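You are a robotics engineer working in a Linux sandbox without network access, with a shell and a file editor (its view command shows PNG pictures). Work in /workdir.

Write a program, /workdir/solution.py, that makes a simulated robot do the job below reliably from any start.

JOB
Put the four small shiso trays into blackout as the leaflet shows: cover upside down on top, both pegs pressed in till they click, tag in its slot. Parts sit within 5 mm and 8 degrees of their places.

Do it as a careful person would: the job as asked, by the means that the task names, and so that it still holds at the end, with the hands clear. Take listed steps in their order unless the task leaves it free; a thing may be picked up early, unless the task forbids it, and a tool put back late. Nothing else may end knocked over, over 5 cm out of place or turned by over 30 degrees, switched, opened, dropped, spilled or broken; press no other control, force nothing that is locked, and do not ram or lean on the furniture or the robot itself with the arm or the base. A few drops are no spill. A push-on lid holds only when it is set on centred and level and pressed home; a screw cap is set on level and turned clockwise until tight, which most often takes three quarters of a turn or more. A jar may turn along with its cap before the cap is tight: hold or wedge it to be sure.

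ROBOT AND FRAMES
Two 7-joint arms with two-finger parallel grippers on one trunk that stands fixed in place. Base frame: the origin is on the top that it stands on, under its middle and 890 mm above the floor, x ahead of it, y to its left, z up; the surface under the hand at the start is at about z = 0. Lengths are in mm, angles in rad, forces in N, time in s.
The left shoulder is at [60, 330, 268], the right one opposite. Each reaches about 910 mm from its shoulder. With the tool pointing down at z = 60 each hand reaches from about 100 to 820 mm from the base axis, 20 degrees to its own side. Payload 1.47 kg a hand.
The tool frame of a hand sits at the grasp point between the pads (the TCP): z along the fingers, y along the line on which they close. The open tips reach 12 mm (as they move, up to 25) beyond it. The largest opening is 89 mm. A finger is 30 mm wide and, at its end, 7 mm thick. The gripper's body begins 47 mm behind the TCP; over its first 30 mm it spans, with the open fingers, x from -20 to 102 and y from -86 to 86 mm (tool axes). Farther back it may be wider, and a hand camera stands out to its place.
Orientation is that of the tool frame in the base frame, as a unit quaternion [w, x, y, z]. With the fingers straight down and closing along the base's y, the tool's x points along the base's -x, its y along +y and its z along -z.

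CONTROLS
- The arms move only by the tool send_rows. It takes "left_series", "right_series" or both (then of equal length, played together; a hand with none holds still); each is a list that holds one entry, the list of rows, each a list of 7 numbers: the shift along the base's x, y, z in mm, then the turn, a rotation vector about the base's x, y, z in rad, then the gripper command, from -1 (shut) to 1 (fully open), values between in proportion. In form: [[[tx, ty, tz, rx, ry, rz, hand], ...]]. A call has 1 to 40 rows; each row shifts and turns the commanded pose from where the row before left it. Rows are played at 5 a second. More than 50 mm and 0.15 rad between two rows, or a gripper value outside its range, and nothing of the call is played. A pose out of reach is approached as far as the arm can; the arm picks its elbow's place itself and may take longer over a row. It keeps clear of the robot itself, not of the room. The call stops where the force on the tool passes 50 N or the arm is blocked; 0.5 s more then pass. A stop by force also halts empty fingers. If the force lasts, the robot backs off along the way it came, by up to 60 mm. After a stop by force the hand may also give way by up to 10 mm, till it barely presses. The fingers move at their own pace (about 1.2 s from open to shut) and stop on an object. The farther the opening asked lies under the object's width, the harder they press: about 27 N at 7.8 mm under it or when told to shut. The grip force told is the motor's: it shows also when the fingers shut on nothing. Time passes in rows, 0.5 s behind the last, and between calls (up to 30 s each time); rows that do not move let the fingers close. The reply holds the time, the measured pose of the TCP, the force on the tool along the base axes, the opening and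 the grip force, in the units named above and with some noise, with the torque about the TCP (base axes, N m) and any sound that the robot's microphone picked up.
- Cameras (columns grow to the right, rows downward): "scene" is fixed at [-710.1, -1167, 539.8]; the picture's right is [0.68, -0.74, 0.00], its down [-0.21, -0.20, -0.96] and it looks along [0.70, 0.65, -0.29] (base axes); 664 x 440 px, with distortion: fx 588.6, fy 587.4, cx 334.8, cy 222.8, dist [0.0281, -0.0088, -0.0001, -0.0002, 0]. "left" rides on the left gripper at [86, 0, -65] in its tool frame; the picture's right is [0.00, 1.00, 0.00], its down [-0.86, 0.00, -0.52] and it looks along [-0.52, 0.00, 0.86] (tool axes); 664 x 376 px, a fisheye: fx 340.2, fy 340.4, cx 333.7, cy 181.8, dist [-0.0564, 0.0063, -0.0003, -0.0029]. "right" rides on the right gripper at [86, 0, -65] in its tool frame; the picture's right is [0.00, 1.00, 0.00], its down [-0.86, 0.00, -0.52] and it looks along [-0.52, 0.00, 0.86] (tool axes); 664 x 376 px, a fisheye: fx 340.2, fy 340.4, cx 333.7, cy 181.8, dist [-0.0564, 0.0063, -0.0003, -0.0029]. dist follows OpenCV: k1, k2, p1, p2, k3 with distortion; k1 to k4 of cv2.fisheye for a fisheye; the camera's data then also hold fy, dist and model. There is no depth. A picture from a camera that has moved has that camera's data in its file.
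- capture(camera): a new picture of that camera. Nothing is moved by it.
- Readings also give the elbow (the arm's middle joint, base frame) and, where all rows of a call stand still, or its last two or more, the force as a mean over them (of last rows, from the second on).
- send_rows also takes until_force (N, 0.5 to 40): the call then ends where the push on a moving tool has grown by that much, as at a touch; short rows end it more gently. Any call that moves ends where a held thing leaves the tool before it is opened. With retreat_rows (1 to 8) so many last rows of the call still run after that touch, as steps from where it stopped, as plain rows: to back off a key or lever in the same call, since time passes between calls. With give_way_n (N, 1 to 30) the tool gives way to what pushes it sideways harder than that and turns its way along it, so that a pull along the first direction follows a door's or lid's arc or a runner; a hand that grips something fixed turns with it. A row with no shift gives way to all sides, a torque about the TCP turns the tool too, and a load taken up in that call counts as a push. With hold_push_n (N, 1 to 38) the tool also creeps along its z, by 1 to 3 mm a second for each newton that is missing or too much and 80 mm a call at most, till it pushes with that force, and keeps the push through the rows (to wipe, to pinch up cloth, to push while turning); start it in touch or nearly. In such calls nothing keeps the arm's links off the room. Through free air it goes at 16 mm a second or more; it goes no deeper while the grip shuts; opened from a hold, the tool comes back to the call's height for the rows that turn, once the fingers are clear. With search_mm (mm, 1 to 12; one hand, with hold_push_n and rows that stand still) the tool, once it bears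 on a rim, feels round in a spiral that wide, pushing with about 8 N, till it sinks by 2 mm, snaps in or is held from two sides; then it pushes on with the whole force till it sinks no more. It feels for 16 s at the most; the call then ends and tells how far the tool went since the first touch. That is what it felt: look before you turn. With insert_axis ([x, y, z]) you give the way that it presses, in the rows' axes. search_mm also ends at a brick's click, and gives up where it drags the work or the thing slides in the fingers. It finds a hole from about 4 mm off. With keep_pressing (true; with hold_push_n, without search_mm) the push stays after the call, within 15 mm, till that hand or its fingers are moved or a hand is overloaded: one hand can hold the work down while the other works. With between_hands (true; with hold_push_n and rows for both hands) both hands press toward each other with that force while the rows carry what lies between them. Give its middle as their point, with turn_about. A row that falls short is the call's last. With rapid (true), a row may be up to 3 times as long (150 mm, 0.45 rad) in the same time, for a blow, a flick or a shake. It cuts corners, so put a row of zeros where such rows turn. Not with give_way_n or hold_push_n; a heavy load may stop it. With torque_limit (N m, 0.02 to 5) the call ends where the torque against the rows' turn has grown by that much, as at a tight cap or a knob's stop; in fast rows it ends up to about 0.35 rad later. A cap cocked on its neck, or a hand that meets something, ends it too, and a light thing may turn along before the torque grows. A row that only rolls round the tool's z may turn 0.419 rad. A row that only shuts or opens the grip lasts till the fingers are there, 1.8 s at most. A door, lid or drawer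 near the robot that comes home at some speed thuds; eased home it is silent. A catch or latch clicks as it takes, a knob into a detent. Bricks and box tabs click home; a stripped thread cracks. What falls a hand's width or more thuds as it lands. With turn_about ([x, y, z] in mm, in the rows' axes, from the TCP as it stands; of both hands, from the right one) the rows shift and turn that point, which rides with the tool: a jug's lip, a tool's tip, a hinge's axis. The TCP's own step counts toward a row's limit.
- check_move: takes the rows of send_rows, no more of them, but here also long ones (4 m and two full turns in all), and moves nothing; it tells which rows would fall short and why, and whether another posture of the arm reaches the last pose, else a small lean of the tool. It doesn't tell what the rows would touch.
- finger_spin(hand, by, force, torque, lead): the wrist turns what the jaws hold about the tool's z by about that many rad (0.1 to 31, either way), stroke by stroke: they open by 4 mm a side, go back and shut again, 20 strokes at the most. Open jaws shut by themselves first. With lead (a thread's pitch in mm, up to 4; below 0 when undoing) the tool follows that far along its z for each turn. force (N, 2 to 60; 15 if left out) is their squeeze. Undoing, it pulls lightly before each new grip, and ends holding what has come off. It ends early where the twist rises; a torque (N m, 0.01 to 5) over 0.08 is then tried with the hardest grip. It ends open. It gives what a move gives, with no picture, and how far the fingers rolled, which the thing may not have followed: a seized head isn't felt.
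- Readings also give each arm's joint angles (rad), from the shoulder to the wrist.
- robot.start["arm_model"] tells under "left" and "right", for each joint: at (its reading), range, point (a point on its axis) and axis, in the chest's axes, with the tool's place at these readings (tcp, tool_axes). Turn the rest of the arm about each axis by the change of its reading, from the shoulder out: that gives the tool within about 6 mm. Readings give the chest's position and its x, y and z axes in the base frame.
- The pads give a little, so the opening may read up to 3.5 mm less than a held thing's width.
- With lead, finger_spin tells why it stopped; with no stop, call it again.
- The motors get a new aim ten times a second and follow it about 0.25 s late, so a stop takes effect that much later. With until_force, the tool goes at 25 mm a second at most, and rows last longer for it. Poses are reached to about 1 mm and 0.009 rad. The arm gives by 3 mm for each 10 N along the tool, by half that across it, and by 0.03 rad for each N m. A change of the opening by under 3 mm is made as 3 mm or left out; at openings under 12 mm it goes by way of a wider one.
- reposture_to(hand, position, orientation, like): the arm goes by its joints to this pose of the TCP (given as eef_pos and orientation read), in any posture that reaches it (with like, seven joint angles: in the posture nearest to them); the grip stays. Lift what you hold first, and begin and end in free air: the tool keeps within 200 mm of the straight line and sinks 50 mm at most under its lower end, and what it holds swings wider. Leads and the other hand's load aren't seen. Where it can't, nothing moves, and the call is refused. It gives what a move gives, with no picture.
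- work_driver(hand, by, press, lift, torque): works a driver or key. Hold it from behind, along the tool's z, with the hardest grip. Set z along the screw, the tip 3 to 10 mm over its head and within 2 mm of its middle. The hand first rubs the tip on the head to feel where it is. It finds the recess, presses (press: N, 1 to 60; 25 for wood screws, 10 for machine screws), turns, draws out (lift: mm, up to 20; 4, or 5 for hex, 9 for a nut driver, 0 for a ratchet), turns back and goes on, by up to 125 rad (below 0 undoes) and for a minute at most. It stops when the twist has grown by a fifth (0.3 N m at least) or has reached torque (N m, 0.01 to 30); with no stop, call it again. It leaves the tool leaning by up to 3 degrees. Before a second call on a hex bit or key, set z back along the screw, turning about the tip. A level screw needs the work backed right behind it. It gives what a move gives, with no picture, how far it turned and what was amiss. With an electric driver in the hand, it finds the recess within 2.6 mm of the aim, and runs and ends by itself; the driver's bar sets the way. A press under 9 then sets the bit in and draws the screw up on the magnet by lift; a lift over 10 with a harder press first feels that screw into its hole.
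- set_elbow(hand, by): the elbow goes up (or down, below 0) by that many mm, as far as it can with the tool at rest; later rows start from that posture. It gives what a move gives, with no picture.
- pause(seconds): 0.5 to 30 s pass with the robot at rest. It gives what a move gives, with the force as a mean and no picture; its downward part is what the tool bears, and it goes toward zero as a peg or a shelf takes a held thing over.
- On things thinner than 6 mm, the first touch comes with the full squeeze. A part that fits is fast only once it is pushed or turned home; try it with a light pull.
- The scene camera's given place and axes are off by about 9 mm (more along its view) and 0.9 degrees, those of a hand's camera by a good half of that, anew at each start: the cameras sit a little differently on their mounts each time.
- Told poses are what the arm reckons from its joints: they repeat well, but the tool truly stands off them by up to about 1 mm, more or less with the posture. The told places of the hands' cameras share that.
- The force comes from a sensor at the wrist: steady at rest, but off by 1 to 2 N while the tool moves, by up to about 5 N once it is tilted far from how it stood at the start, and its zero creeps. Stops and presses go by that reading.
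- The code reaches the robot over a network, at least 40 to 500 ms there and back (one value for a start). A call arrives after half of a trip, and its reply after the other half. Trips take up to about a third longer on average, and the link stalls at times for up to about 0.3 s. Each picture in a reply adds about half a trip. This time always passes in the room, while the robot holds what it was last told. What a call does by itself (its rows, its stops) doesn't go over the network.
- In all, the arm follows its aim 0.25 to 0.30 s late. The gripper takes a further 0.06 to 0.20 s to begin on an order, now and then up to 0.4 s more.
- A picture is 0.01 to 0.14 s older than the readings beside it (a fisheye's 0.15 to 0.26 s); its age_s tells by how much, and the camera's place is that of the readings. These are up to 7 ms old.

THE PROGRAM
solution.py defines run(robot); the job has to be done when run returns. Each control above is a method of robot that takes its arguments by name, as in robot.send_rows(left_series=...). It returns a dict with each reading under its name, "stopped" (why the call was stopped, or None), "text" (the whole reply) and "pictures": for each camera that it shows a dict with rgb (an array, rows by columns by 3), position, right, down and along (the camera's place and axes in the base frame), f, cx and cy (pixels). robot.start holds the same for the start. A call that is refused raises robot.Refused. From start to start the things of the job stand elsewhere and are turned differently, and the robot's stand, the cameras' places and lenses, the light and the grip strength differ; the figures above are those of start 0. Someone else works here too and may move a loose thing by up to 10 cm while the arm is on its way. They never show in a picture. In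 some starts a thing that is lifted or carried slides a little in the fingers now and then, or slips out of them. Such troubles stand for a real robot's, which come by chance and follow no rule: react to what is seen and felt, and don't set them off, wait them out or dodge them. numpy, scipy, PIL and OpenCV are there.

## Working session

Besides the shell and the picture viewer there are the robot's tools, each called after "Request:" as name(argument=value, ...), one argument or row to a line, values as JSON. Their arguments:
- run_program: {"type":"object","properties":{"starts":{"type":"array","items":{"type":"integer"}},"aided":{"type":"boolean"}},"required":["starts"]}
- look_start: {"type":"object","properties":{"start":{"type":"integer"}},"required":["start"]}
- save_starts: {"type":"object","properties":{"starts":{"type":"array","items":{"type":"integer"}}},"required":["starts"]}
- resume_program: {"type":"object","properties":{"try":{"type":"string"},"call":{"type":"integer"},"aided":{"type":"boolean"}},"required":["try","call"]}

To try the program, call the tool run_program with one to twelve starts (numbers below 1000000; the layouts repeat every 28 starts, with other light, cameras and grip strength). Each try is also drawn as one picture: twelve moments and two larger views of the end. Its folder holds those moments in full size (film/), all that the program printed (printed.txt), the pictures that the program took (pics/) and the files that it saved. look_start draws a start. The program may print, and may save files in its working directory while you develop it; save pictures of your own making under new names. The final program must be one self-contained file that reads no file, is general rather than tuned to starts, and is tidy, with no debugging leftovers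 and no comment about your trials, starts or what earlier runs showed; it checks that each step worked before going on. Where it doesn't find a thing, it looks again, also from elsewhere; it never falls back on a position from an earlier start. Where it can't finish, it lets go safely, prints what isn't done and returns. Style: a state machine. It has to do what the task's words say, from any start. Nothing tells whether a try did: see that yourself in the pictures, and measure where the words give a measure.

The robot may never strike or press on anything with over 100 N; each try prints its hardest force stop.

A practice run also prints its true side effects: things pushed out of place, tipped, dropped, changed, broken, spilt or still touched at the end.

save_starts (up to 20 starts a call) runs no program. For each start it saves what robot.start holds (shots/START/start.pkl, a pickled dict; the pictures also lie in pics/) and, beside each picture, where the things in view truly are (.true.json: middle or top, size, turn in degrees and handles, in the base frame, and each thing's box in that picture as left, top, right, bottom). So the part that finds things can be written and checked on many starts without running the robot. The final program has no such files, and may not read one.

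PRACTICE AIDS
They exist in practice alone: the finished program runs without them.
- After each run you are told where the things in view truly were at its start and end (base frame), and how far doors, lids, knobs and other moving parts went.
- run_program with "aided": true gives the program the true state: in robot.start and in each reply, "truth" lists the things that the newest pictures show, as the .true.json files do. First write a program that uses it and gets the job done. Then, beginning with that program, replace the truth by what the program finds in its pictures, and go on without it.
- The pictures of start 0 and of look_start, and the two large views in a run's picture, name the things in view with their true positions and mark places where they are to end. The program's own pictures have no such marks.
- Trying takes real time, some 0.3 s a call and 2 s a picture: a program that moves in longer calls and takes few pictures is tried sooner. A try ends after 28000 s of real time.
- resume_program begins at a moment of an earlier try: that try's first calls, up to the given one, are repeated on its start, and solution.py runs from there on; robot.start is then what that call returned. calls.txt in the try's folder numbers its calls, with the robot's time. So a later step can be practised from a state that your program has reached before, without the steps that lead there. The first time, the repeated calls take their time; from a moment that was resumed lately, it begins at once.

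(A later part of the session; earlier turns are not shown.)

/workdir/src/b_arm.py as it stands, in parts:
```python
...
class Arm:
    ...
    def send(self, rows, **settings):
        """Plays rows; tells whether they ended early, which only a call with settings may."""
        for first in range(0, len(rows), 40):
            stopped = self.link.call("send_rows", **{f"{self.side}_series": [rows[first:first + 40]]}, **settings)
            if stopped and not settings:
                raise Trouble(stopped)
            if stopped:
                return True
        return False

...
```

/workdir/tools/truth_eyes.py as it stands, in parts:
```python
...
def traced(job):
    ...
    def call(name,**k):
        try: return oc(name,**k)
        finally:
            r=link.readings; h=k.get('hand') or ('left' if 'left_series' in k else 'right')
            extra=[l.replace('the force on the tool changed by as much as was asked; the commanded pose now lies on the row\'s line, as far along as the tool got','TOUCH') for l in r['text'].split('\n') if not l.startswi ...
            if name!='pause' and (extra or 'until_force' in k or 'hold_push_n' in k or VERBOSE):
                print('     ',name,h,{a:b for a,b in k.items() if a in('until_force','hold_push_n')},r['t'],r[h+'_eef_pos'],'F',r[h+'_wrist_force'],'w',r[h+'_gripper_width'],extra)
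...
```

```bash
cd /workdir && for k in 0 8; do echo "#### $k"; sed -n '/lay_cover/,$p' runs/030_start$k/printed.txt | grep -v "^recover: Unreach\|^== recover tag" | sed 's/      send_rows/ sr/; s/until_force/uf/; s/stopped in row//' | cut -c1-190 | head -90; done; tail -75 runs/030_start0/calls.txt | cut -c1-200 | head -12;  sed -n 232,250p runs/030_start0/calls.txt | cut -c1-220
```

```text
#### 0
== lay_cover cover 145.1
   plan right 1.5 tilt 55 args [-1.0, -0.35, 0.0, 0.96, -1.0, 0.0, 0.0, 0.0]
   see 15 cover [295.0, -588.0, 28.0] -157.0 0 change [0. 0. 0.]
 sr right {'uf': 5} 163.0 [162.1, -644.8, 59.1] F [-0.1, -0.6, -0.3] w 39.9 []
== gauge_hang cover 175.3
 sr right {'uf': 3} 177.7 [335.5, -329.5, 305.4] F [0.1, -0.3, -0.2] w 25.5 [' 9 (right hand): TOUCH']
    hang -1.1956501078710289
 sr right {'uf': 4} 188.2 [335.8, -50.9, 72.9] F [-0.2, -0.3, 0.4] w 25.5 [' 6 (right hand): TOUCH']
   plan right 0.3 tilt 25 args [1.57, 0.44]
   see 16 tray [326.0, -191.0, 28.0] -90.0 0 change [0. 0. 0.]
   see 16 cover [332.0, -190.0, 68.0] 89.0 180 change [-4.22  0.81 -4.24]
== place_peg peg 1 199.3
== peg_to_tray peg 1 199.3
   plan right 1.2 tilt 45 args [3.0, 0.0]
   see 17 peg 2 [212.0, 110.0, 17.0] 6.0 90 change [3. 0. 0.]
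place_peg: Moved: the way has to be planned anew
== place_peg peg 1 209.7
== shift_peg peg 1 209.7
   plan right 1.1 tilt 0 args [1.0, 0.0]
   see 18 peg 1 [184.0, -10.0, 17.0] -111.0 90 change [-1. -3.  0.]
place_peg: Moved: the way has to be planned anew
== place_peg peg 1 218.2
== shift_peg peg 1 218.2
   plan right 1.2 tilt 25 args [1.0, 0.0]
   see 19 peg 1 [184.0, -10.0, 17.0] -111.0 90 change [0. 0. 0.]
 sr right {'uf': 5} 234.0 [171.8, -5.0, 38.9] F [-0.6, -0.2, 0.2] w 25.5 []
   plan right 1.3 tilt 25 args [1.0, 0.0]
 sr right {'uf': 3} 250.7 [281.4, -391.0, 38.9] F [0.0, 0.0, 0.7] w 17.5 [' 9 (right hand): TOUCH']
   see 20 peg 1 [268.0, -394.0, 17.0] 83.0 90 change [-1. -3. -0.]
== place_peg peg 1 255.1
== peg_to_tray peg 1 255.1
   plan right 2.0 tilt 45 args [3.0, 0.0]
   see 21 peg 1 [268.0, -394.0, 17.0] 83.0 90 change [0. 0. 0.]
 sr right {'uf': 5} 265.8 [288.8, -396.2, 37.9] F [0.1, -0.5, -0.1] w 26.2 []
   plan right 0.9 tilt 45 args [3.0, 0.35]
   see 22 tray [326.0, -191.0, 28.0] -90.0 0 change [0. 0. 0.]
   see 22 cover [332.0, -190.0, 68.0] 89.0 180 change [0. 0. 0.]
   see 22 peg 1 [335.0, -57.0, 127.0] 99.0 2 change [-0.36 -0.1  -0.12]
 sr right {'uf': 3} 284.2 [328.4, -36.0, 88.0] F [1.2, -0.2, 1.6] w 17.5 []
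== seek peg 1 286.8 [328.11 -36.97  80.31]
 sr right {'uf': 4} 288.3 [326.8, -37.0, 84.5] F [0.3, 0.6, -2.0] w 17.5 [' 4 (right hand): TOUCH']
 sr right {'hold_push_n': 8} 305.8 [325.9, -31.1, 75.3] F [-8.5, -2.0, 10.5] w 17.5 ['the right tool went since the first touch: [-1.0, 5.9, -5.2]']
   see 23 peg 1 [335.0, -57.0, 61.0] 107.0 2 change [ 2.12 -5.62  5.73]
== press_peg peg 1 312.1
   plan right 0.2 tilt 0 args [-0.52, 0.0, -1.0]
 sr right {'uf': 24} 326.4 [336.0, -56.2, 96.4] F [-0.4, -1.8, 2.5] w 0.0 ['heard: snap', ' 20 (right hand): TOUCH']
   see 24 peg 1 [335.0, -58.0, 54.0] 106.0 0 change [ 0. -1. -7.]
== place_peg peg 2 330.6
== shift_peg peg 2 330.6
   plan right 0.7 tilt 0 args [0.0, 0.0]
   see 25 peg 2 [212.0, 110.0, 17.0] 6.0 90 change [0. 0. 0.]
 sr right {'uf': 5} 345.3 [212.6, 110.3, 35.0] F [-0.2, -0.3, 0.0] w 43.8 []
   plan right 0.7 tilt 0 args [0.0, 0.0]
 sr right {'uf': 3} 361.9 [268.9, 28.9, 34.7] F [-0.2, -0.6, 0.8] w 36.0 [' 9 (right hand): TOUCH']
   see 26 peg 2 [272.0, 29.0, 17.0] 161.0 90 change [3. 0. 0.]
== place_peg peg 2 366.7
== shift_peg peg 2 366.7
   plan right 1.2 tilt 0 args [4.0, 0.0]
   see 27 peg 2 [272.0, 29.0, 17.0] 161.0 90 change [0. 0. 0.]
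 sr right {'uf': 5} 382.4 [273.1, 31.2, 35.0] F [-0.2, -0.7, 0.0] w 25.9 []
   plan right 0.9 tilt 0 args [4.0, 0.0]
 sr right {'uf': 3} 394.0 [269.5, 31.9, 34.6] F [-0.3, -0.4, 0.8] w 17.8 [' 9 (right hand): TOUCH']
   see 28 peg 2 [270.0, 28.0, 17.0] 0.0 90 change [ 1. -1.  0.]
== place_peg peg 2 398.4
== peg_to_tray peg 2 398.4
   plan right 1.7 tilt 45 args [3.0, 0.0]
   see 29 peg 2 [270.0, 28.0, 17.0] 0.0 90 change [0. 0. 0.]
 sr right {'uf': 5} 413.7 [269.2, 47.7, 38.6] F [-0.1, -0.4, -0.2] w 26.2 []
   plan right 0.4 tilt 45 args [3.0, 0.0]
   see 30 tray [325.0, -192.0, 28.0] -91.0 0 change [-1.   -1.16  0.  ]
   see 30 cover [331.0, -191.0, 68.0] 89.0 180 change [-1. -1.  0.]
   see 30 peg 2 [336.0, -324.0, 129.0] -63.0 1 change [0.1  0.46 1.46]
 sr right {'uf': 3} 431.3 [328.0, -346.5, 86.1] F [0.2, -0.5, 0.3] w 17.5 []
== seek peg 2 432.6 [ 331.17 -347.79   78.73]
 sr right {'uf': 4} 434.1 [331.3, -347.9, 83.6] F [0.4, -0.8, -1.6] w 17.5 [' 4 (right hand): TOUCH']
 sr right {'hold_push_n': 8} 452.0 [328.3, -348.3, 76.2] F [4.5, -0.3, 5.0] w 17.1 ['the right tool went since the first touch: [-3.2, -0.6, -3.2]']
   see 31 peg 2 [328.0, -326.0, 60.0] -60.0 0 change [-0.17  0.39  2.24]
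== press_peg peg 2 456.8
   plan right 0.6 tilt 0 args [1.57, 0.0, -1.0]
 sr right {'uf': 24} 470.6 [332.4, -326.0, 96.3] F [-0.1, -0.3, 1.8] w 0.0 ['heard: snap', ' 20 (right hand): TOUCH']
   see 32 peg 2 [328.0, -326.0, 54.0] -60.0 0 change [ 0.  0. -6.]
== insert_tag tag 474.8
   plan left 1.2 tilt 0 args [0.0, 0.0]
   see 33 tag [182.0, 190.0, 37.0] -90.0 0 change [0. 1. 0.]
 sr left {'uf': 5} 495.9 [181.8, 189.6, 74.7] F [0.4, 0.4, 0.5] w 13.6 []
insert_tag: Unreachable: no clear way for tag
Not done: tag
#### 8
== lay_cover cover 232.1
== shift_cover cover 232.1
   plan right 2.0 tilt 0 args [37.0, 0.0, 0.0, 1.0, 170.0]
   see 19 cover [318.0, -603.0, 28.0] -75.0 0 change [0. 0. 0.]
 sr right {'uf': 5} 256.7 [354.3, -735.9, 59.3] F [0.1, -0.2, 0.2] w 40.0 []
 sr right {'uf': 4} 270.7 [221.0, -646.2, 59.5] F [-0.5, 0.3, 0.3] w 25.5 [' 10 (right hand): TOUCH']
   plan right 0.2 tilt 25 args [4.71, 0.44]
   see 20 cover [348.0, -594.0, 28.0] -158.0 0 change [ 0.  0. -0.]
== lay_cover cover 282.4
   plan right 1.4 tilt 55 args [1.0, 0.52, 0.0, 0.96, -1.0, 0.0, 0.0, 0.0]
   see 21 cover [348.0, -594.0, 28.0] -158.0 0 change [0. 0. 0.]
 sr right {'uf': 5} 300.6 [214.0, -648.0, 59.5] F [0.7, -0.2, 0.8] w 40.0 []
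 sr right {} 310.0 [380.7, -580.6, 326.1] F [0.1, 0.1, 0.1] w 0.0 [' 34 (right hand): the held thing left the tool; the commanded pose is now the measured one']
lay_cover: Slipped:  34 (right hand): the held thing left the tool; the commanded pose is now the measured one
== recover cover 310.0
   plan right 0.1 tilt 25 args [3.14, 0.44]
   see 22 cover [166.0, -665.0, 28.0] -154.0 0 change [-182.  -71.    0.]
== lay_cover cover 321.6
   plan right 1.9 tilt 55 args [1.0, 0.52, 0.0, 0.96, -1.0, 0.0, 0.0, 0.0]
   see 23 cover [166.0, -665.0, 28.0] -154.0 0 change [0. 0. 0.]
 sr right {'uf': 5} 343.4 [36.0, -727.8, 59.2] F [0.5, -0.1, 0.8] w 39.6 []
== gauge_hang cover 359.9
 sr right {'uf': 3} 362.4 [332.8, -338.2, 299.3] F [0.6, 0.1, 0.6] w 25.5 [' 8 (right hand): TOUCH']
    hang -0.986450809227631
 sr right {'uf': 4} 373.2 [332.9, -75.1, 72.4] F [0.2, -0.2, 0.5] w 25.5 [' 6 (right hand): TOUCH']
   plan right 0.3 tilt 25 args [4.71, 0.44]
   see 24 tray [324.0, -214.0, 28.0] -90.0 0 change [0. 0. 0.]
   see 24 cover [344.0, -213.0, 68.0] 95.0 180 change [10.31  2.32 -5.92]
== place_peg peg 1 385.0
== shift_peg peg 1 385.0
   plan right 1.2 tilt 0 args [3.0, 0.0]
   see 25 peg 1 [208.0, 42.0, 17.0] -177.0 90 change [0. 0. 0.]
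 sr right {'uf': 5} 405.2 [213.2, 42.2, 34.6] F [0.0, 0.0, 0.0] w 44.4 []
   plan right 0.8 tilt 0 args [3.0, 0.0]
 sr right {'uf': 3} 421.5 [342.3, -473.7, 34.3] F [0.0, 0.2, 0.9] w 36.1 [' 8 (right hand): TOUCH']
   see 26 peg 1 [348.0, -474.0, 17.0] 5.0 90 change [0. 0. 0.]
== place_peg peg 1 426.2
== peg_to_tray peg 1 426.2
   plan right 1.4 tilt 45 args [3.0, 0.0]
   see 27 peg 1 [348.0, -474.0, 17.0] 5.0 90 change [0. 0. 0.]
 sr right {'uf': 5} 443.4 [346.8, -454.3, 37.9] F [0.6, 0.5, 0.8] w 25.5 []
   plan right 0.4 tilt 45 args [3.0, 0.0]
   see 28 tray [324.0, -214.0, 28.0] -90.0 0 change [0. 0. 0.]
   see 28 cover [344.0, -213.0, 68.0] 95.0 180 change [0. 0. 0.]
   see 28 peg 1 [333.0, -348.0, 127.0] -84.0 3 change [-0.7  -0.59  0.21]
 sr right {'uf': 3} 460.0 [356.5, -367.5, 87.1] F [0.0, 0.1, 0.2] w 17.6 []
== seek peg 1 463.6 [ 333.6  -368.52   79.98]
 sr right {'uf': 4} 465.2 [333.5, -368.1, 84.5] F [1.1, 0.2, -1.5] w 17.6 [' 4 (right hand): TOUCH']
 sr right {'hold_push_n': 8} 483.0 [333.1, -369.3, 75.7] F [-2.6, 4.3, 8.0] w 17.6 ['the right tool went since the first touch: [-0.4, -0.9, -4.7]']
   see 29 peg 1 [331.0, -344.0, 59.0] -79.0 0 change [-0.34  4.36  2.77]
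== press_peg peg 1 488.3
   plan right 0.6 tilt 0 args [-1.57, 0.0, 1.0]
 sr right {'uf': 24} 503.0 [333.2, -348.0, 96.4] F [-0.4, 0.8, 1.7] w 0.0 ['heard: snap', ' 19 (right hand): TOUCH']
   see 30 peg 1 [331.0, -345.0, 54.0] -78.0 0 change [ 0. -1. -5.]
== place_peg peg 2 507.5
== shift_peg peg 2 507.5
   plan right 0.7 tilt 0 args [0.0, 0.0]
   see 31 peg 2 [191.0, -12.0, 17.0] -62.0 90 change [0. 0. 0.]
 sr right {'uf': 5} 524.3 [190.9, -11.6, 34.4] F [0.3, 0.2, 0.0] w 44.4 []
   plan right 0.8 tilt 0 args [0.0, 0.0]
 sr right {'uf': 3} 537.7 [268.5, 6.1, 34.0] F [0.1, 0.1, 0.7] w 36.1 [' 8 (right hand): TOUCH']
   see 32 peg 2 [269.0, 6.0, 17.0] 1.0 90 change [1. 0. 0.]
== place_peg peg 2 542.4
== peg_to_tray peg 2 542.4
   plan right 2.1 tilt 45 args [3.0, 0.0]
   see 33 peg 2 [269.0, 6.0, 17.0] 1.0 90 change [0. 0. 0.]
 sr right {'uf': 5} 563.9 [268.8, 26.2, 37.7] F [0.8, 0.7, 0.5] w 25.5 []
   plan right 0.5 tilt 45 args [3.0, 0.0]
   see 34 tray [323.0, -210.0, 28.0] -90.0 0 change [-1.  4.  0.]
   see 34 cover [330.0, -211.0, 68.0] 91.0 180 change [-14.   2.   0.]
   see 34 peg 2 [333.0, -80.0, 127.0] 100.0 1 change [ 0.73 -0.49  0.2 ]
 sr right {'uf': 3} 583.4 [327.0, -55.4, 86.9] F [0.7, 0.9, 0.7] w 17.6 []
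== seek peg 2 586.2 [331.27 -54.3   79.99]
 sr right {'uf': 4} 588.5 [331.4, -53.3, 80.7] F [0.8, 0.8, 1.3] w 17.6 [' 8 (right hand): TOUCH']
   see 35 peg 2 [332.0, -76.0, 61.0] 99.0 3 change [-0.02 -0.97  0.26]
== press_peg peg 2 593.4
   plan right 0.2 tilt 0 args [-1.05, 0.0, -1.0]
 sr right {'uf': 24} 606.9 [336.3, -72.7, 101.8] F [-0.4, -0.5, 2.9] w 0.0 [' 19 (right hand): TOUCH']
 sr right {'uf': 27} 612.5 [333.2, -72.2, 94.7] F [-6.6, -1.6, 22.4] w 0.0 ['heard: snap']
   see 36 peg 2 [333.0, -76.0, 54.0] 99.0 0 change [ 1.  0. -7.]
== insert_tag tag 618.4
   plan right 1.0 tilt 20 args [3.0, 3.14]
   see 37 tag [179.0, 166.0, 37.0] -90.0 0 change [0. 0. 0.]
 sr right {'uf': 5} 631.1 [179.1, 170.3, 78.1] F [0.4, 0.7, 0.4] w 14.1 []
   plan right 1.2 tilt 20 args [3.0, 3.14]
   see 38 tray [324.0, -210.0, 28.0] -90.0 0 change [1. 0. 0.]
   see 38 tag [201.0, -210.0, 115.0] -90.0 1 change [-0.04  0.27 -0.16]
== seek tag 645.3 [ 201.7 -205.6   91.6]
 sr right {'uf': 4} 647.1 [202.5, -205.3, 113.6] F [0.4, 0.9, 0.7] w 2.9 [' 5 (right hand): TOUCH']
 sr right {'hold_push_n': 8} 667.1 [202.3, -208.7, 91.1] F [-1.5, 2.8, 5.4] w 2.9 ['the right tool went since the first touch: [-0.2, -3.9, -0.7]']
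216 375.8 s send_rows
217 377.0 s pause
218 377.2 s capture
219 379.0 s send_rows
220 380.3 s send_rows
221 382.4 s send_rows
222 384.3 s send_rows
223 386.4 s send_rows
224 387.3 s reposture_to
225 388.6 s reposture_to
226 389.9 s send_rows
227 391.6 s send_rows
232 398.6 s capture
233 399.7 s reposture_to
234 401.8 s reposture_to
235 403.9 s reposture_to
236 406.1 s reposture_to
237 407.4 s send_rows
238 408.6 s pause
239 408.7 s capture
240 410.3 s send_rows
241 411.6 s send_rows
242 413.7 s send_rows
243 415.6 s send_rows
244 417.7 s send_rows
245 418.6 s reposture_to
246 420.8 s reposture_to
247 423.1 s reposture_to
248 424.4 s send_rows
249 425.6 s pause
250 425.8 s capture
```

```bash
cd /workdir && wc -l src/*.py tools/*.py && cat src/a_head.py src/b_arm.py
```

```text
  136 src/a_head.py
  367 src/b_arm.py
  180 src/c_parts.py
  308 src/f_plans.py
  332 src/g_job.py
   59 tools/ba.py
   42 tools/base.py
   93 tools/base2.py
   22 tools/cam.py
   19 tools/cm.py
   40 tools/dev.py
   53 tools/exp_base.py
   56 tools/exp_job.py
   19 tools/g.py
   37 tools/kin0.py
   16 tools/leaf.py
   14 tools/m1.py
   15 tools/mont.py
   14 tools/off.py
   12 tools/summ.py
   65 tools/truth_eyes.py
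 1899 total
"""Blackout set: four shiso trays into the watering tray, the cover upside down on top,
two pegs pressed home and the crop tag in its slot.

Lengths are in mm and angles in rad. A pose is a pair (position, rotation matrix) in the base frame.
"""
import collections
import itertools

import cv2
import numpy as np
from scipy.optimize import least_squares
from scipy.spatial.transform import Rotation

DEG = np.pi / 180
X, Y, Z = np.eye(3)
DOWN = np.diag([-1.0, 1.0, -1.0])
SIDES = ("left", "right")


class Trouble(Exception):
    """A step did not work; the state machine decides how to go on."""


class Unreachable(Trouble):
    """No clear way was found for a move."""


class Slipped(Trouble):
    """A held thing left the fingers."""


class Moved(Trouble):
    """A thing is not where the plan expected it."""


class Lost(Trouble):
    """A thing is not to be seen where it was; the argument is its name."""


# ---------------------------------------------------------------- geometry

def vec(*values):
    return np.array(values, float)


def unit(v):
    return v / np.linalg.norm(v, axis=-1, keepdims=True)


def turn(rotvec):
    return Rotation.from_rotvec(rotvec).as_matrix()


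def rotvec(matrix):
    return Rotation.from_matrix(matrix).as_rotvec()


def heading(angle):
    return vec(np.cos(angle), np.sin(angle), 0)


def bearing(v):
    return np.arctan2(v[1], v[0])


def wrap(angle, period=2 * np.pi):
    return (angle + period / 2) % period - period / 2


def tool_axes(along, closing):
    """Tool orientation whose fingers point `along` and close along `closing`."""
    z = unit(along)
    y = unit(closing - z * (closing @ z))
    return np.column_stack([np.cross(y, z), y, z])


def pointing_down(yaw):
    return turn(Z * yaw) @ DOWN


def compose(a, b):
    return a[0] + a[1] @ b[0], a[1] @ b[1]


def inverse(a):
    return -a[1].T @ a[0], a[1].T


def shifted(pose, offset):
    return pose[0] + offset, pose[1]


def backed(pose, distance):
    """A tool pose drawn back along the fingers."""
    return pose[0] - pose[1][:, 2] * distance, pose[1]


def at_height(pose, z):
    return vec(pose[0][0], pose[0][1], z), pose[1]


def level(position, yaw):
    return np.array(position, float), turn(Z * yaw)


def yaw_of(pose):
    return bearing(pose[1][:, 0])


def between(a, b, fraction):
    return a[0] + (b[0] - a[0]) * fraction, turn(rotvec(b[1] @ a[1].T) * fraction) @ a[1]


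def pieces(a, b, step, angle):
    """How many even steps lead from one pose to the other."""
    return int(np.ceil(max(1, np.linalg.norm(b[0] - a[0]) / step, np.linalg.norm(rotvec(b[1] @ a[1].T)) / angle)))


def apart(a, b):
    """How far two poses differ, with 0.01 rad counted as a millimetre."""
    return max(np.linalg.norm(a[0] - b[0]), 100 * np.linalg.norm(rotvec(a[1] @ b[1].T)))


class Box:
    """An obstacle: a box with rounded edges."""

    def __init__(self, centre, size, radius=0.0, axes=np.eye(3)):
        self.centre, self.size, self.radius, self.axes = vec(*centre), vec(*size), radius, axes
        self.half = np.maximum(self.size / 2 - radius, 0)

    def placed(self, pose):
        return Box(pose[0] + pose[1] @ self.centre, self.size, self.radius, pose[1] @ self.axes)

    def distance(self, points):
        d = np.abs((points - self.centre) @ self.axes) - self.half
        return np.linalg.norm(np.maximum(d, 0), axis=-1) + np.minimum(d.max(-1), 0) - self.radius

# ---------------------------------------------------------------- the robot

FULL_OPENING = 89.0
PARKED = vec(0.6, -0.75, -1.3, 1.7, -0.7, 1.6, -1.2)
CAMERA_PLACE, CAMERA_AIM = vec(86, 0, -65), vec(-np.sin(25 * DEG), 0, np.cos(25 * DEG))
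NO_LOAD = np.zeros((0, 4))
ROBOT_STAND = [Box((0, 0, 40), (130, 130, 140), 30), Box((-45, 0, 70), (190, 80, 50)),
               Box((-100, 0, 440), (50, 50, 800), 25, turn(Y * -14 * DEG))]


def tip_length(opening):
    """How far the finger tips stand beyond the TCP."""
    return float(np.interp(opening, [0, 16, 30, 50, 70, 89], [24.6, 25.2, 25, 23, 19, 12.5]))


def hand_spheres(opening):
    """The gripper as rows of (x, y, z, radius) in the tool frame."""
    tip, gap = tip_length(opening), opening / 2
    knuckle = np.interp(opening, [0, 40, 89], [47, 62, 77]), np.interp(opening, [0, 40, 89], [-46, -50, -68])
    rows = []
    for s in (-1, 1):
        rows += [(x, s * (gap + 3.5), tip - z, 3.5) for x in np.linspace(-12, 12, 5) for z in (3.5, 9)]
        rows += [(x, s * (gap + 6.5), tip - z, 6.5) for x in (-9, 0, 9) for z in (17, 27, 37)]
        rows += [(x, s * (gap + 12), tip - 48, 10) for x in (-7, 7)]
        rows += [(0, s * knuckle[0], knuckle[1], 11), (0, s * (knuckle[0] + gap + 14) / 2, (knuckle[1] + tip - 48) / 2, 10)]
        rows += [(0, s * 33, -68, 26), (0, s * 24, -100, 33), (0, s * 14, -130, 38)]
    rows += [(0, 0, -68, 26), (0, 0, -170, 42), (0, 42, -165, 15), (-42, 0, -92, 21), (-42, 0, -112, 21),
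             (90, 0, -79, 23), (60, 0, -103, 13)]
    return np.array(rows, float)


HAND_COUNT = len(hand_spheres(0))


class Chain:
    """Kinematics of one arm; postures come as arrays of shape (n, 7)."""

    def __init__(self, start, side):
        model = start["arm_model"][side]
        chest = np.array(start["chest position"], float)
        self.at = np.array(model["at"])
        self.low, self.high = np.array(model["range"]).T
        self.points = np.array(model["point"]) + chest
        self.axes = unit(np.array(model["axis"]))
        self.tcp = np.array(model["tcp"]) + chest
        self.tool = Rotation.from_matrix(np.array(model["tool_axes"]).T).as_matrix()
        self.skew = np.array([np.cross(np.eye(3), a) for a in self.axes])
        self.skew2 = self.skew @ self.skew
        self.base = self.points[0]

    def forward(self, q):
        """TCP, tool axes, joint axes and joint points."""
        n = len(q)
        rot, shift = np.tile(np.eye(3), (n, 1, 1)), np.zeros((n, 3))
        axes, points = np.empty((n, 7, 3)), np.empty((n, 7, 3))
        sin, ver = np.sin(q - self.at), 1 - np.cos(q - self.at)
        for i in range(7):
            axes[:, i], points[:, i] = rot @ self.axes[i], rot @ self.points[i] + shift
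            rot = rot @ (np.eye(3) + sin[:, i, None, None] * self.skew[i] + ver[:, i, None, None] * self.skew2[i])
            shift = points[:, i] - rot @ self.points[i]
        return rot @ self.tcp + shift, rot @ self.tool, axes, points

    def pose(self, q):
        tcp, tool, _, _ = self.forward(q[None])
        return tcp[0], tool[0]

    def step(self, q, position, rotation, damping):
        """The smallest joint step toward a pose, and the error left before it."""
        tcp, tool, axes, points = self.forward(q)
        spin = Rotation.from_matrix(rotation @ tool.transpose(0, 2, 1)).as_rotvec()
        error = np.hstack([(position - tcp) / 300, spin])
        jt = np.concatenate([np.cross(axes, tcp[:, None] - points) / 300, axes], 2)
        dq = (jt @ np.linalg.solve(jt.transpose(0, 2, 1) @ jt + damping * np.eye(6), error[..., None]))[..., 0]
        return dq / np.maximum(1, np.abs(dq).max(1) / 0.5)[:, None], np.linalg.norm(error, axis=1)

    def agility(self, q):
        """How far postures are from a singular one."""
        tcp, _, axes, points = self.forward(q)
        return np.linalg.svd(np.concatenate([np.cross(axes, tcp[:, None] - points) / 300, axes], 2), compute_uv=False)[:, -1]

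    def solve(self, position, rotation, rng):
        """Postures for n poses, each from a random guess, and which of them reach their pose."""
        q = rng.uniform(self.low * 0.85, self.high * 0.85, (len(position), 7))
        q[:, 1] *= 0.6
        q[:, 2] *= 0.5
        q[:, 3] = rng.uniform(1.0, 2.8, len(q))
        for _ in range(36):
            dq, error = self.step(q, position, rotation, 1e-3)
            q = np.clip(q + dq, self.low + 0.14, self.high - 0.12)
        return q, error < 2e-3

    def track(self, q, positions, rotations):
        """Follows paths of shape (steps, n, ...) as the controller does; gives the postures and which paths hold."""
        trace, good = [q], np.ones(len(q), bool)
        for position, rotation in zip(positions, rotations):
            for _ in range(3):
                dq, error = self.step(q, position, rotation, 1e-5)
                q = q + dq
            good &= (error < 6e-3) & (np.abs(q - trace[-1]).max(1) < 0.6)
            trace.append(q)
        return np.array(trace), good

    def slack(self, q):
        return np.minimum(q - self.low, self.high - q).min(-1)

    def spheres(self, q, in_hand):
        """Centres (n, m, 3) and radii of the arm: 4 for the column, 4 upper arm, 5 forearm, 2 wrist, then `in_hand`."""
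        tcp, tool, axes, p = self.forward(q)
        fore = unit(p[:, 4] - p[:, 3] - axes[:, 4] * ((p[:, 4] - p[:, 3]) * axes[:, 4]).sum(1, keepdims=True))
        crook = p[:, 3] + 60 * fore
        parts = [p[:, 0] - Z * h for h in (220, 150, 80, 0)]
        parts += [p[:, 1] + (p[:, 2] - p[:, 1]) * f for f in (0.25, 0.5, 0.75)] + [p[:, 3]]
        parts += [crook + (p[:, 4] - crook) * f for f in (0.2, 0.4, 0.6, 0.8, 1.0)]
        parts += [p[:, 6] - tool[:, :, 2] * h for h in (55, 100)]
        radii = [56, 52, 56, 72, 72, 62, 56, 72, 60, 48, 46, 54, 58, 48, 48]
        hand = tcp[:, None] + in_hand[:, :3] @ tool.transpose(0, 2, 1)
        return np.concatenate([np.stack(parts, 1), hand], 1), np.r_[radii, in_hand[:, 3]]


def sphere_gap(a, radii_a, b, radii_b):
    """Least gap between two sets of spheres, for each posture."""
    square = (a * a).sum(-1)[..., :, None] + (b * b).sum(-1)[..., None, :] - 2 * a @ b.swapaxes(-1, -2)
    return (np.sqrt(np.maximum(square, 0)) - radii_a[:, None] - radii_b).min((-1, -2))


class Link:
    """The connection to the robot, with its newest readings."""

    def __init__(self, robot):
        self.robot, self.readings, self.sounds = robot, robot.start, []
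        self.rng = np.random.default_rng(0)
        self.arms = {side: Arm(self, side) for side in SIDES}

    def call(self, name, **arguments):
        try:
            self.readings = getattr(self.robot, name)(**arguments)
        except self.robot.Refused as refusal:
            raise Unreachable(str(refusal)) from None
        self.sounds += [line for line in self.readings["text"].splitlines() if line.startswith("heard")]
        stopped = self.readings["stopped"]
        if stopped and "left the tool" in stopped:
            raise Slipped(stopped)
        return stopped

    def rest(self, seconds=0.5):
        self.call("pause", seconds=seconds)


class Plan:
    """One way for an arm to follow a path: its postures on the way, and what that costs."""

    def __init__(self, arm, choice, path, opening, obstacles, postures, marks, cost):
        self.arm, self.choice, self.path, self.opening, self.obstacles = arm, choice, path, opening, obstacles
        self.postures, self.marks, self.cost = postures, marks, cost
        self.entry, self.exit = postures[0], postures[-1]

    def carries(self, load, first, last, obstacles):
        """Whether a load (spheres in the tool frame) stays clear between two poses of the path."""
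        postures = self.postures[self.marks[first]:self.marks[last] + 1]
        return self.arm.clearance(postures, obstacles, np.vstack([hand_spheres(20), load]), self.arm.other.parked()).min() > 0

    def renewed(self):
        """The path for the things as they were last seen, if the arm can follow it from where it stands."""
        path = self.choice()
        change = max(apart(a, b) for a, b in zip(path, self.path))
        if change > 25 or change > 3 and not self.arm.plans([(None, path, 0)], self.obstacles, self.opening, start=self.arm.posture):
            raise Moved("the way has to be planned anew")
        return path


class Arm:
    """One arm: readings, collision-checked planning and moves."""

    def __init__(self, link, side):
        self.link, self.side = link, side
        self.chain = Chain(link.robot.start, side)
        self.asked = FULL_OPENING
        self.load = NO_LOAD

    def read(self, name):
        return np.array(self.link.readings[f"{self.side}_{name}"], float)

    @property
    def pose(self):
        return self.read("eef_pos"), Rotation.from_quat(np.roll(self.read("orientation"), -1)).as_matrix()

    @property
    def posture(self):
        return self.read("joint angles")

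    @property
    def opening(self):
        return float(self.read("gripper_width"))

    @property
    def force(self):
        return self.read("wrist_force")

    @property
    def other(self):
        return self.link.arms[SIDES[1 - SIDES.index(self.side)]]

    def shape(self):
        return np.vstack([hand_spheres(self.opening), self.load])

    def body(self, posture=None, shape=None):
        """The larger spheres of the arm, as it stands or in another posture, with the housings of its shoulder."""
        posture, shape = self.posture if posture is None else posture, self.shape() if shape is None else shape
        (centres,), radii = self.chain.spheres(posture[None], shape[shape[:, 3] > 9])
        across = self.chain.forward(posture[None])[2][0, 1]
        housings = [centres[k] + across * offset for k, offset in ((3, 68), (3, -68), (4, 58), (4, -58))]
        return np.vstack([centres, housings]), np.r_[radii[:3] + 10, radii[3:], [56] * 4]

    def parked(self):
        return self.body(PARKED, hand_spheres(FULL_OPENING))

    def clearance(self, q, obstacles, shape, beside):
        """Room to spare for each posture, with the other arm's spheres `beside`; links are asked more room than fingers."""
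        centres, radii = self.chain.spheres(q, shape)
        moving, padded = centres[:, 4:], radii[4:] + np.clip(radii[4:] - 10, 0, 30) * 0.4
        room = (moving[..., 2] - padded).min(1) + 1.0
        for box in obstacles + ROBOT_STAND:
            room = np.minimum(room, (box.distance(moving) - padded).min(1))
        coarse = np.flatnonzero(radii > 9)
        ends = coarse[coarse >= 13]
        room = np.minimum(room, sphere_gap(centres[:, ends], radii[ends], centres[:, :8], radii[:8]) + 4)
        room = np.minimum(room, sphere_gap(centres[:, 10:13], radii[10:13], centres[:, :4], radii[:4]) + 10)
        margins = np.where(np.arange(len(shape)) < HAND_COUNT, 32, 10)
        room = np.minimum(room, sphere_gap(centres[:, 15:], radii[15:] + margins, centres[:, :3], radii[:3]))
        hand = coarse[coarse >= 15]
        room = np.minimum(room, sphere_gap(centres[:, hand], radii[hand], centres[:, 8:12], radii[8:12]) + 4)
        return np.minimum(room, sphere_gap(centres[:, coarse], radii[coarse], *beside) - 15)

    def plans(self, options, obstacles, opening, beside=None, guesses=12, start=None):
        """Ways to follow one of the options (choice, poses, penalty), cheapest first.

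        All options have as many poses. With `start`, they begin in that posture."""
        if not options:
            return []
        beside = self.other.parked() if beside is None else beside
        ways = [[np.array([o[1][k][j] for o in options]) for j in (0, 1)] for k in range(len(options[0][1]))]
        positions, rotations, marks = [ways[0][0]], [ways[0][1]], [0]
        for (p0, r0), (p1, r1) in zip(ways, ways[1:]):
            spin = rotvec(r1 @ r0.transpose(0, 2, 1))
            count = int(np.ceil(max(np.linalg.norm(p1 - p0, axis=1).max() / 45, np.linalg.norm(spin, axis=1).max() / 0.2, 1)))
            for f in np.arange(1, count + 1) / count:
                positions.append(p0 + (p1 - p0) * f)
                rotations.append(turn(spin * f) @ r0)
            marks.append(marks[-1] + count)
        positions, rotations = np.array(positions), np.array(rotations)
        reach = np.linalg.norm(positions - 247 * rotations[..., 2] - self.chain.base, axis=-1)
        index = np.flatnonzero((reach.max(0) < 730) & (reach.min(0) > 170))
        if not len(index):
            return []
        if start is None:
            index = np.repeat(index, guesses)
            q, solved = self.chain.solve(positions[0, index], rotations[0, index], self.link.rng)
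            index, q = index[solved], q[solved]
        else:
            q = np.tile(start, (len(index), 1))
        if not len(index):
            return []
        trace, good = self.chain.track(q, positions[1:, index], rotations[1:, index])
        ahead = trace if start is None else trace[1:]
        slack = self.chain.slack(ahead).min(0)
        good &= (slack > (0.07 if start is None else 0.02)) & (trace[..., 3].min(0) > 0.4)
        elbow = np.min([self.chain.forward(q)[3][:, 3, 2] for q in trace[::3]], 0)
        cost = (np.array([options[i][2] for i in index]) + 4 * np.maximum(0, 0.35 - slack) + np.maximum(0, 520 - elbow) / 150
                + 0.12 * np.linalg.norm(trace[0] - self.posture, axis=1) + 0.15 * np.abs(trace[..., 4]).max(0)
                + 0.15 * np.abs(trace[..., 2]).max(0) + 2 * np.maximum(0, 0.9 - trace[..., 3].min(0))
                + 0.3 * np.abs(np.diff(trace, axis=0)).max((0, 2), initial=0))
        keep, room, shape = np.flatnonzero(good), np.full(len(index), np.inf), hand_spheres(opening)
        for k in sorted(range(len(ahead)), key=lambda k: positions[k - len(ahead), :, 2].mean()):
            if len(keep):
                room[keep] = np.minimum(room[keep], self.clearance(ahead[k, keep], obstacles, shape, beside))
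                keep = keep[room[keep] > 0]
        cost += np.maximum(0, 6 - room) / 6
        if len(keep):
            cost[keep] += 25 * np.maximum(0, 0.14 - np.min([self.chain.agility(q[keep]) for q in trace[::2]], 0))
        return [Plan(self, *options[index[k]][:2], opening, obstacles, trace[:, k], marks, cost[k]) for k in keep[np.argsort(cost[keep])]]

    def route(self, here, goal, obstacles, shape, beside):
        """Postures that lead by straight joint moves to the goal, clear of the obstacles, or None."""
        least = min(12.0, *(self.clearance(np.array([here, goal]), obstacles, shape, beside) - 3))

        def free(a, b):
            steps = np.linspace(a, b, 3 + int(np.abs(b - a).max() / 0.05))[1:-1]
            return self.clearance(steps, obstacles, shape, beside).min() > least

        if free(here, goal):
            return [goal]
        rng = self.link.rng
        for spread in (0.3, 0.6, 1.0):
            vias = here + (goal - here) * rng.uniform(0.1, 0.9, (80, 1)) + rng.normal(0, spread, (80, 7))
            vias = np.clip(vias, self.chain.low + 0.15, self.chain.high - 0.15)
            vias = vias[(self.clearance(vias, obstacles, shape, beside) > 25) & (self.chain.forward(vias)[0][:, 2] < 700)]
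            length = np.linalg.norm(vias - here, axis=1) + np.linalg.norm(vias - goal, axis=1)
            for via in vias[np.argsort(length)[:25]]:
                if free(here, via) and free(via, goal):
                    return [via, goal]
        return None

    def reposture(self, goal, obstacles, stride=1.6):
        """Goes to a posture by the joints, in pieces short enough to keep to the checked route."""
        if np.abs(goal - self.posture).max() < 0.02:
            return
        stations = self.route(self.posture, goal, obstacles, self.shape(), self.other.body())
        if stations is None:
            raise Unreachable(f"no free route for the {self.side} arm")
        for station in stations:
            here = self.posture
            for q in np.linspace(here, station, 2 + int(np.abs(station - here).max() / stride))[1:]:
                position, rotation = self.chain.pose(q)
                orientation = np.roll(Rotation.from_matrix(rotation).as_quat(), 1)
                stopped = self.link.call("reposture_to", hand=self.side, position=position.tolist(),
                                         orientation=orientation.tolist(), like=q.tolist())
                if stopped:
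                    raise Trouble(stopped)

    def row(self, a, b, count=1):
        """The row that, played `count` times, leads from one pose to the other."""
        return [*((b[0] - a[0]) / count).tolist(), *(rotvec(b[1] @ a[1].T) / count).tolist(), self.asked / FULL_OPENING * 2 - 1]

    def rows(self, poses, step, angle):
        rows = []
        for a, b in zip([self.pose, *poses], poses):
            count = pieces(a, b, step, angle)
            rows += [self.row(a, b, count)] * count
        return rows

    def still(self, count):
        return [[0.0] * 6 + [self.asked / FULL_OPENING * 2 - 1]] * count

    def miss(self, pose):
        return apart(self.pose, pose)

    def send(self, rows, **settings):
        """Plays rows; tells whether they ended early, which only a call with settings may."""
        for first in range(0, len(rows), 40):
            stopped = self.link.call("send_rows", **{f"{self.side}_series": [rows[first:first + 40]]}, **settings)
            if stopped and not settings:
                raise Trouble(stopped)
            if stopped:
                return True
        return False

    def move(self, *poses, step=40.0, angle=0.14, within=4.0):
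        """Follows the poses in straight lines, corrects the end once if need be, and checks that the tool arrived."""
        self.send(self.rows(poses, step, angle) + self.still(2))
        if within < self.miss(poses[-1]) < 25:
            self.send(self.rows(poses[-1:], step, angle) + self.still(2))
        if self.miss(poses[-1]) > 7:
            raise Unreachable(f"the {self.side} hand fell short of its aim")

    def feel(self, target, force, step=3.0):
        """Moves toward a pose till the push has grown by `force`; tells whether it touched."""
        return self.send(self.rows([target], step, 0.05) + self.still(1), until_force=force)

    def sink(self, force, search):
        """Presses straight down and feels round for a hole."""
        self.send(self.still(5), hold_push_n=force, search_mm=search, insert_axis=[0, 0, -1])

    def grip(self, opening):
        self.asked = float(np.clip(opening, 0, FULL_OPENING))
        self.send(self.still(3))
        return self.opening
```

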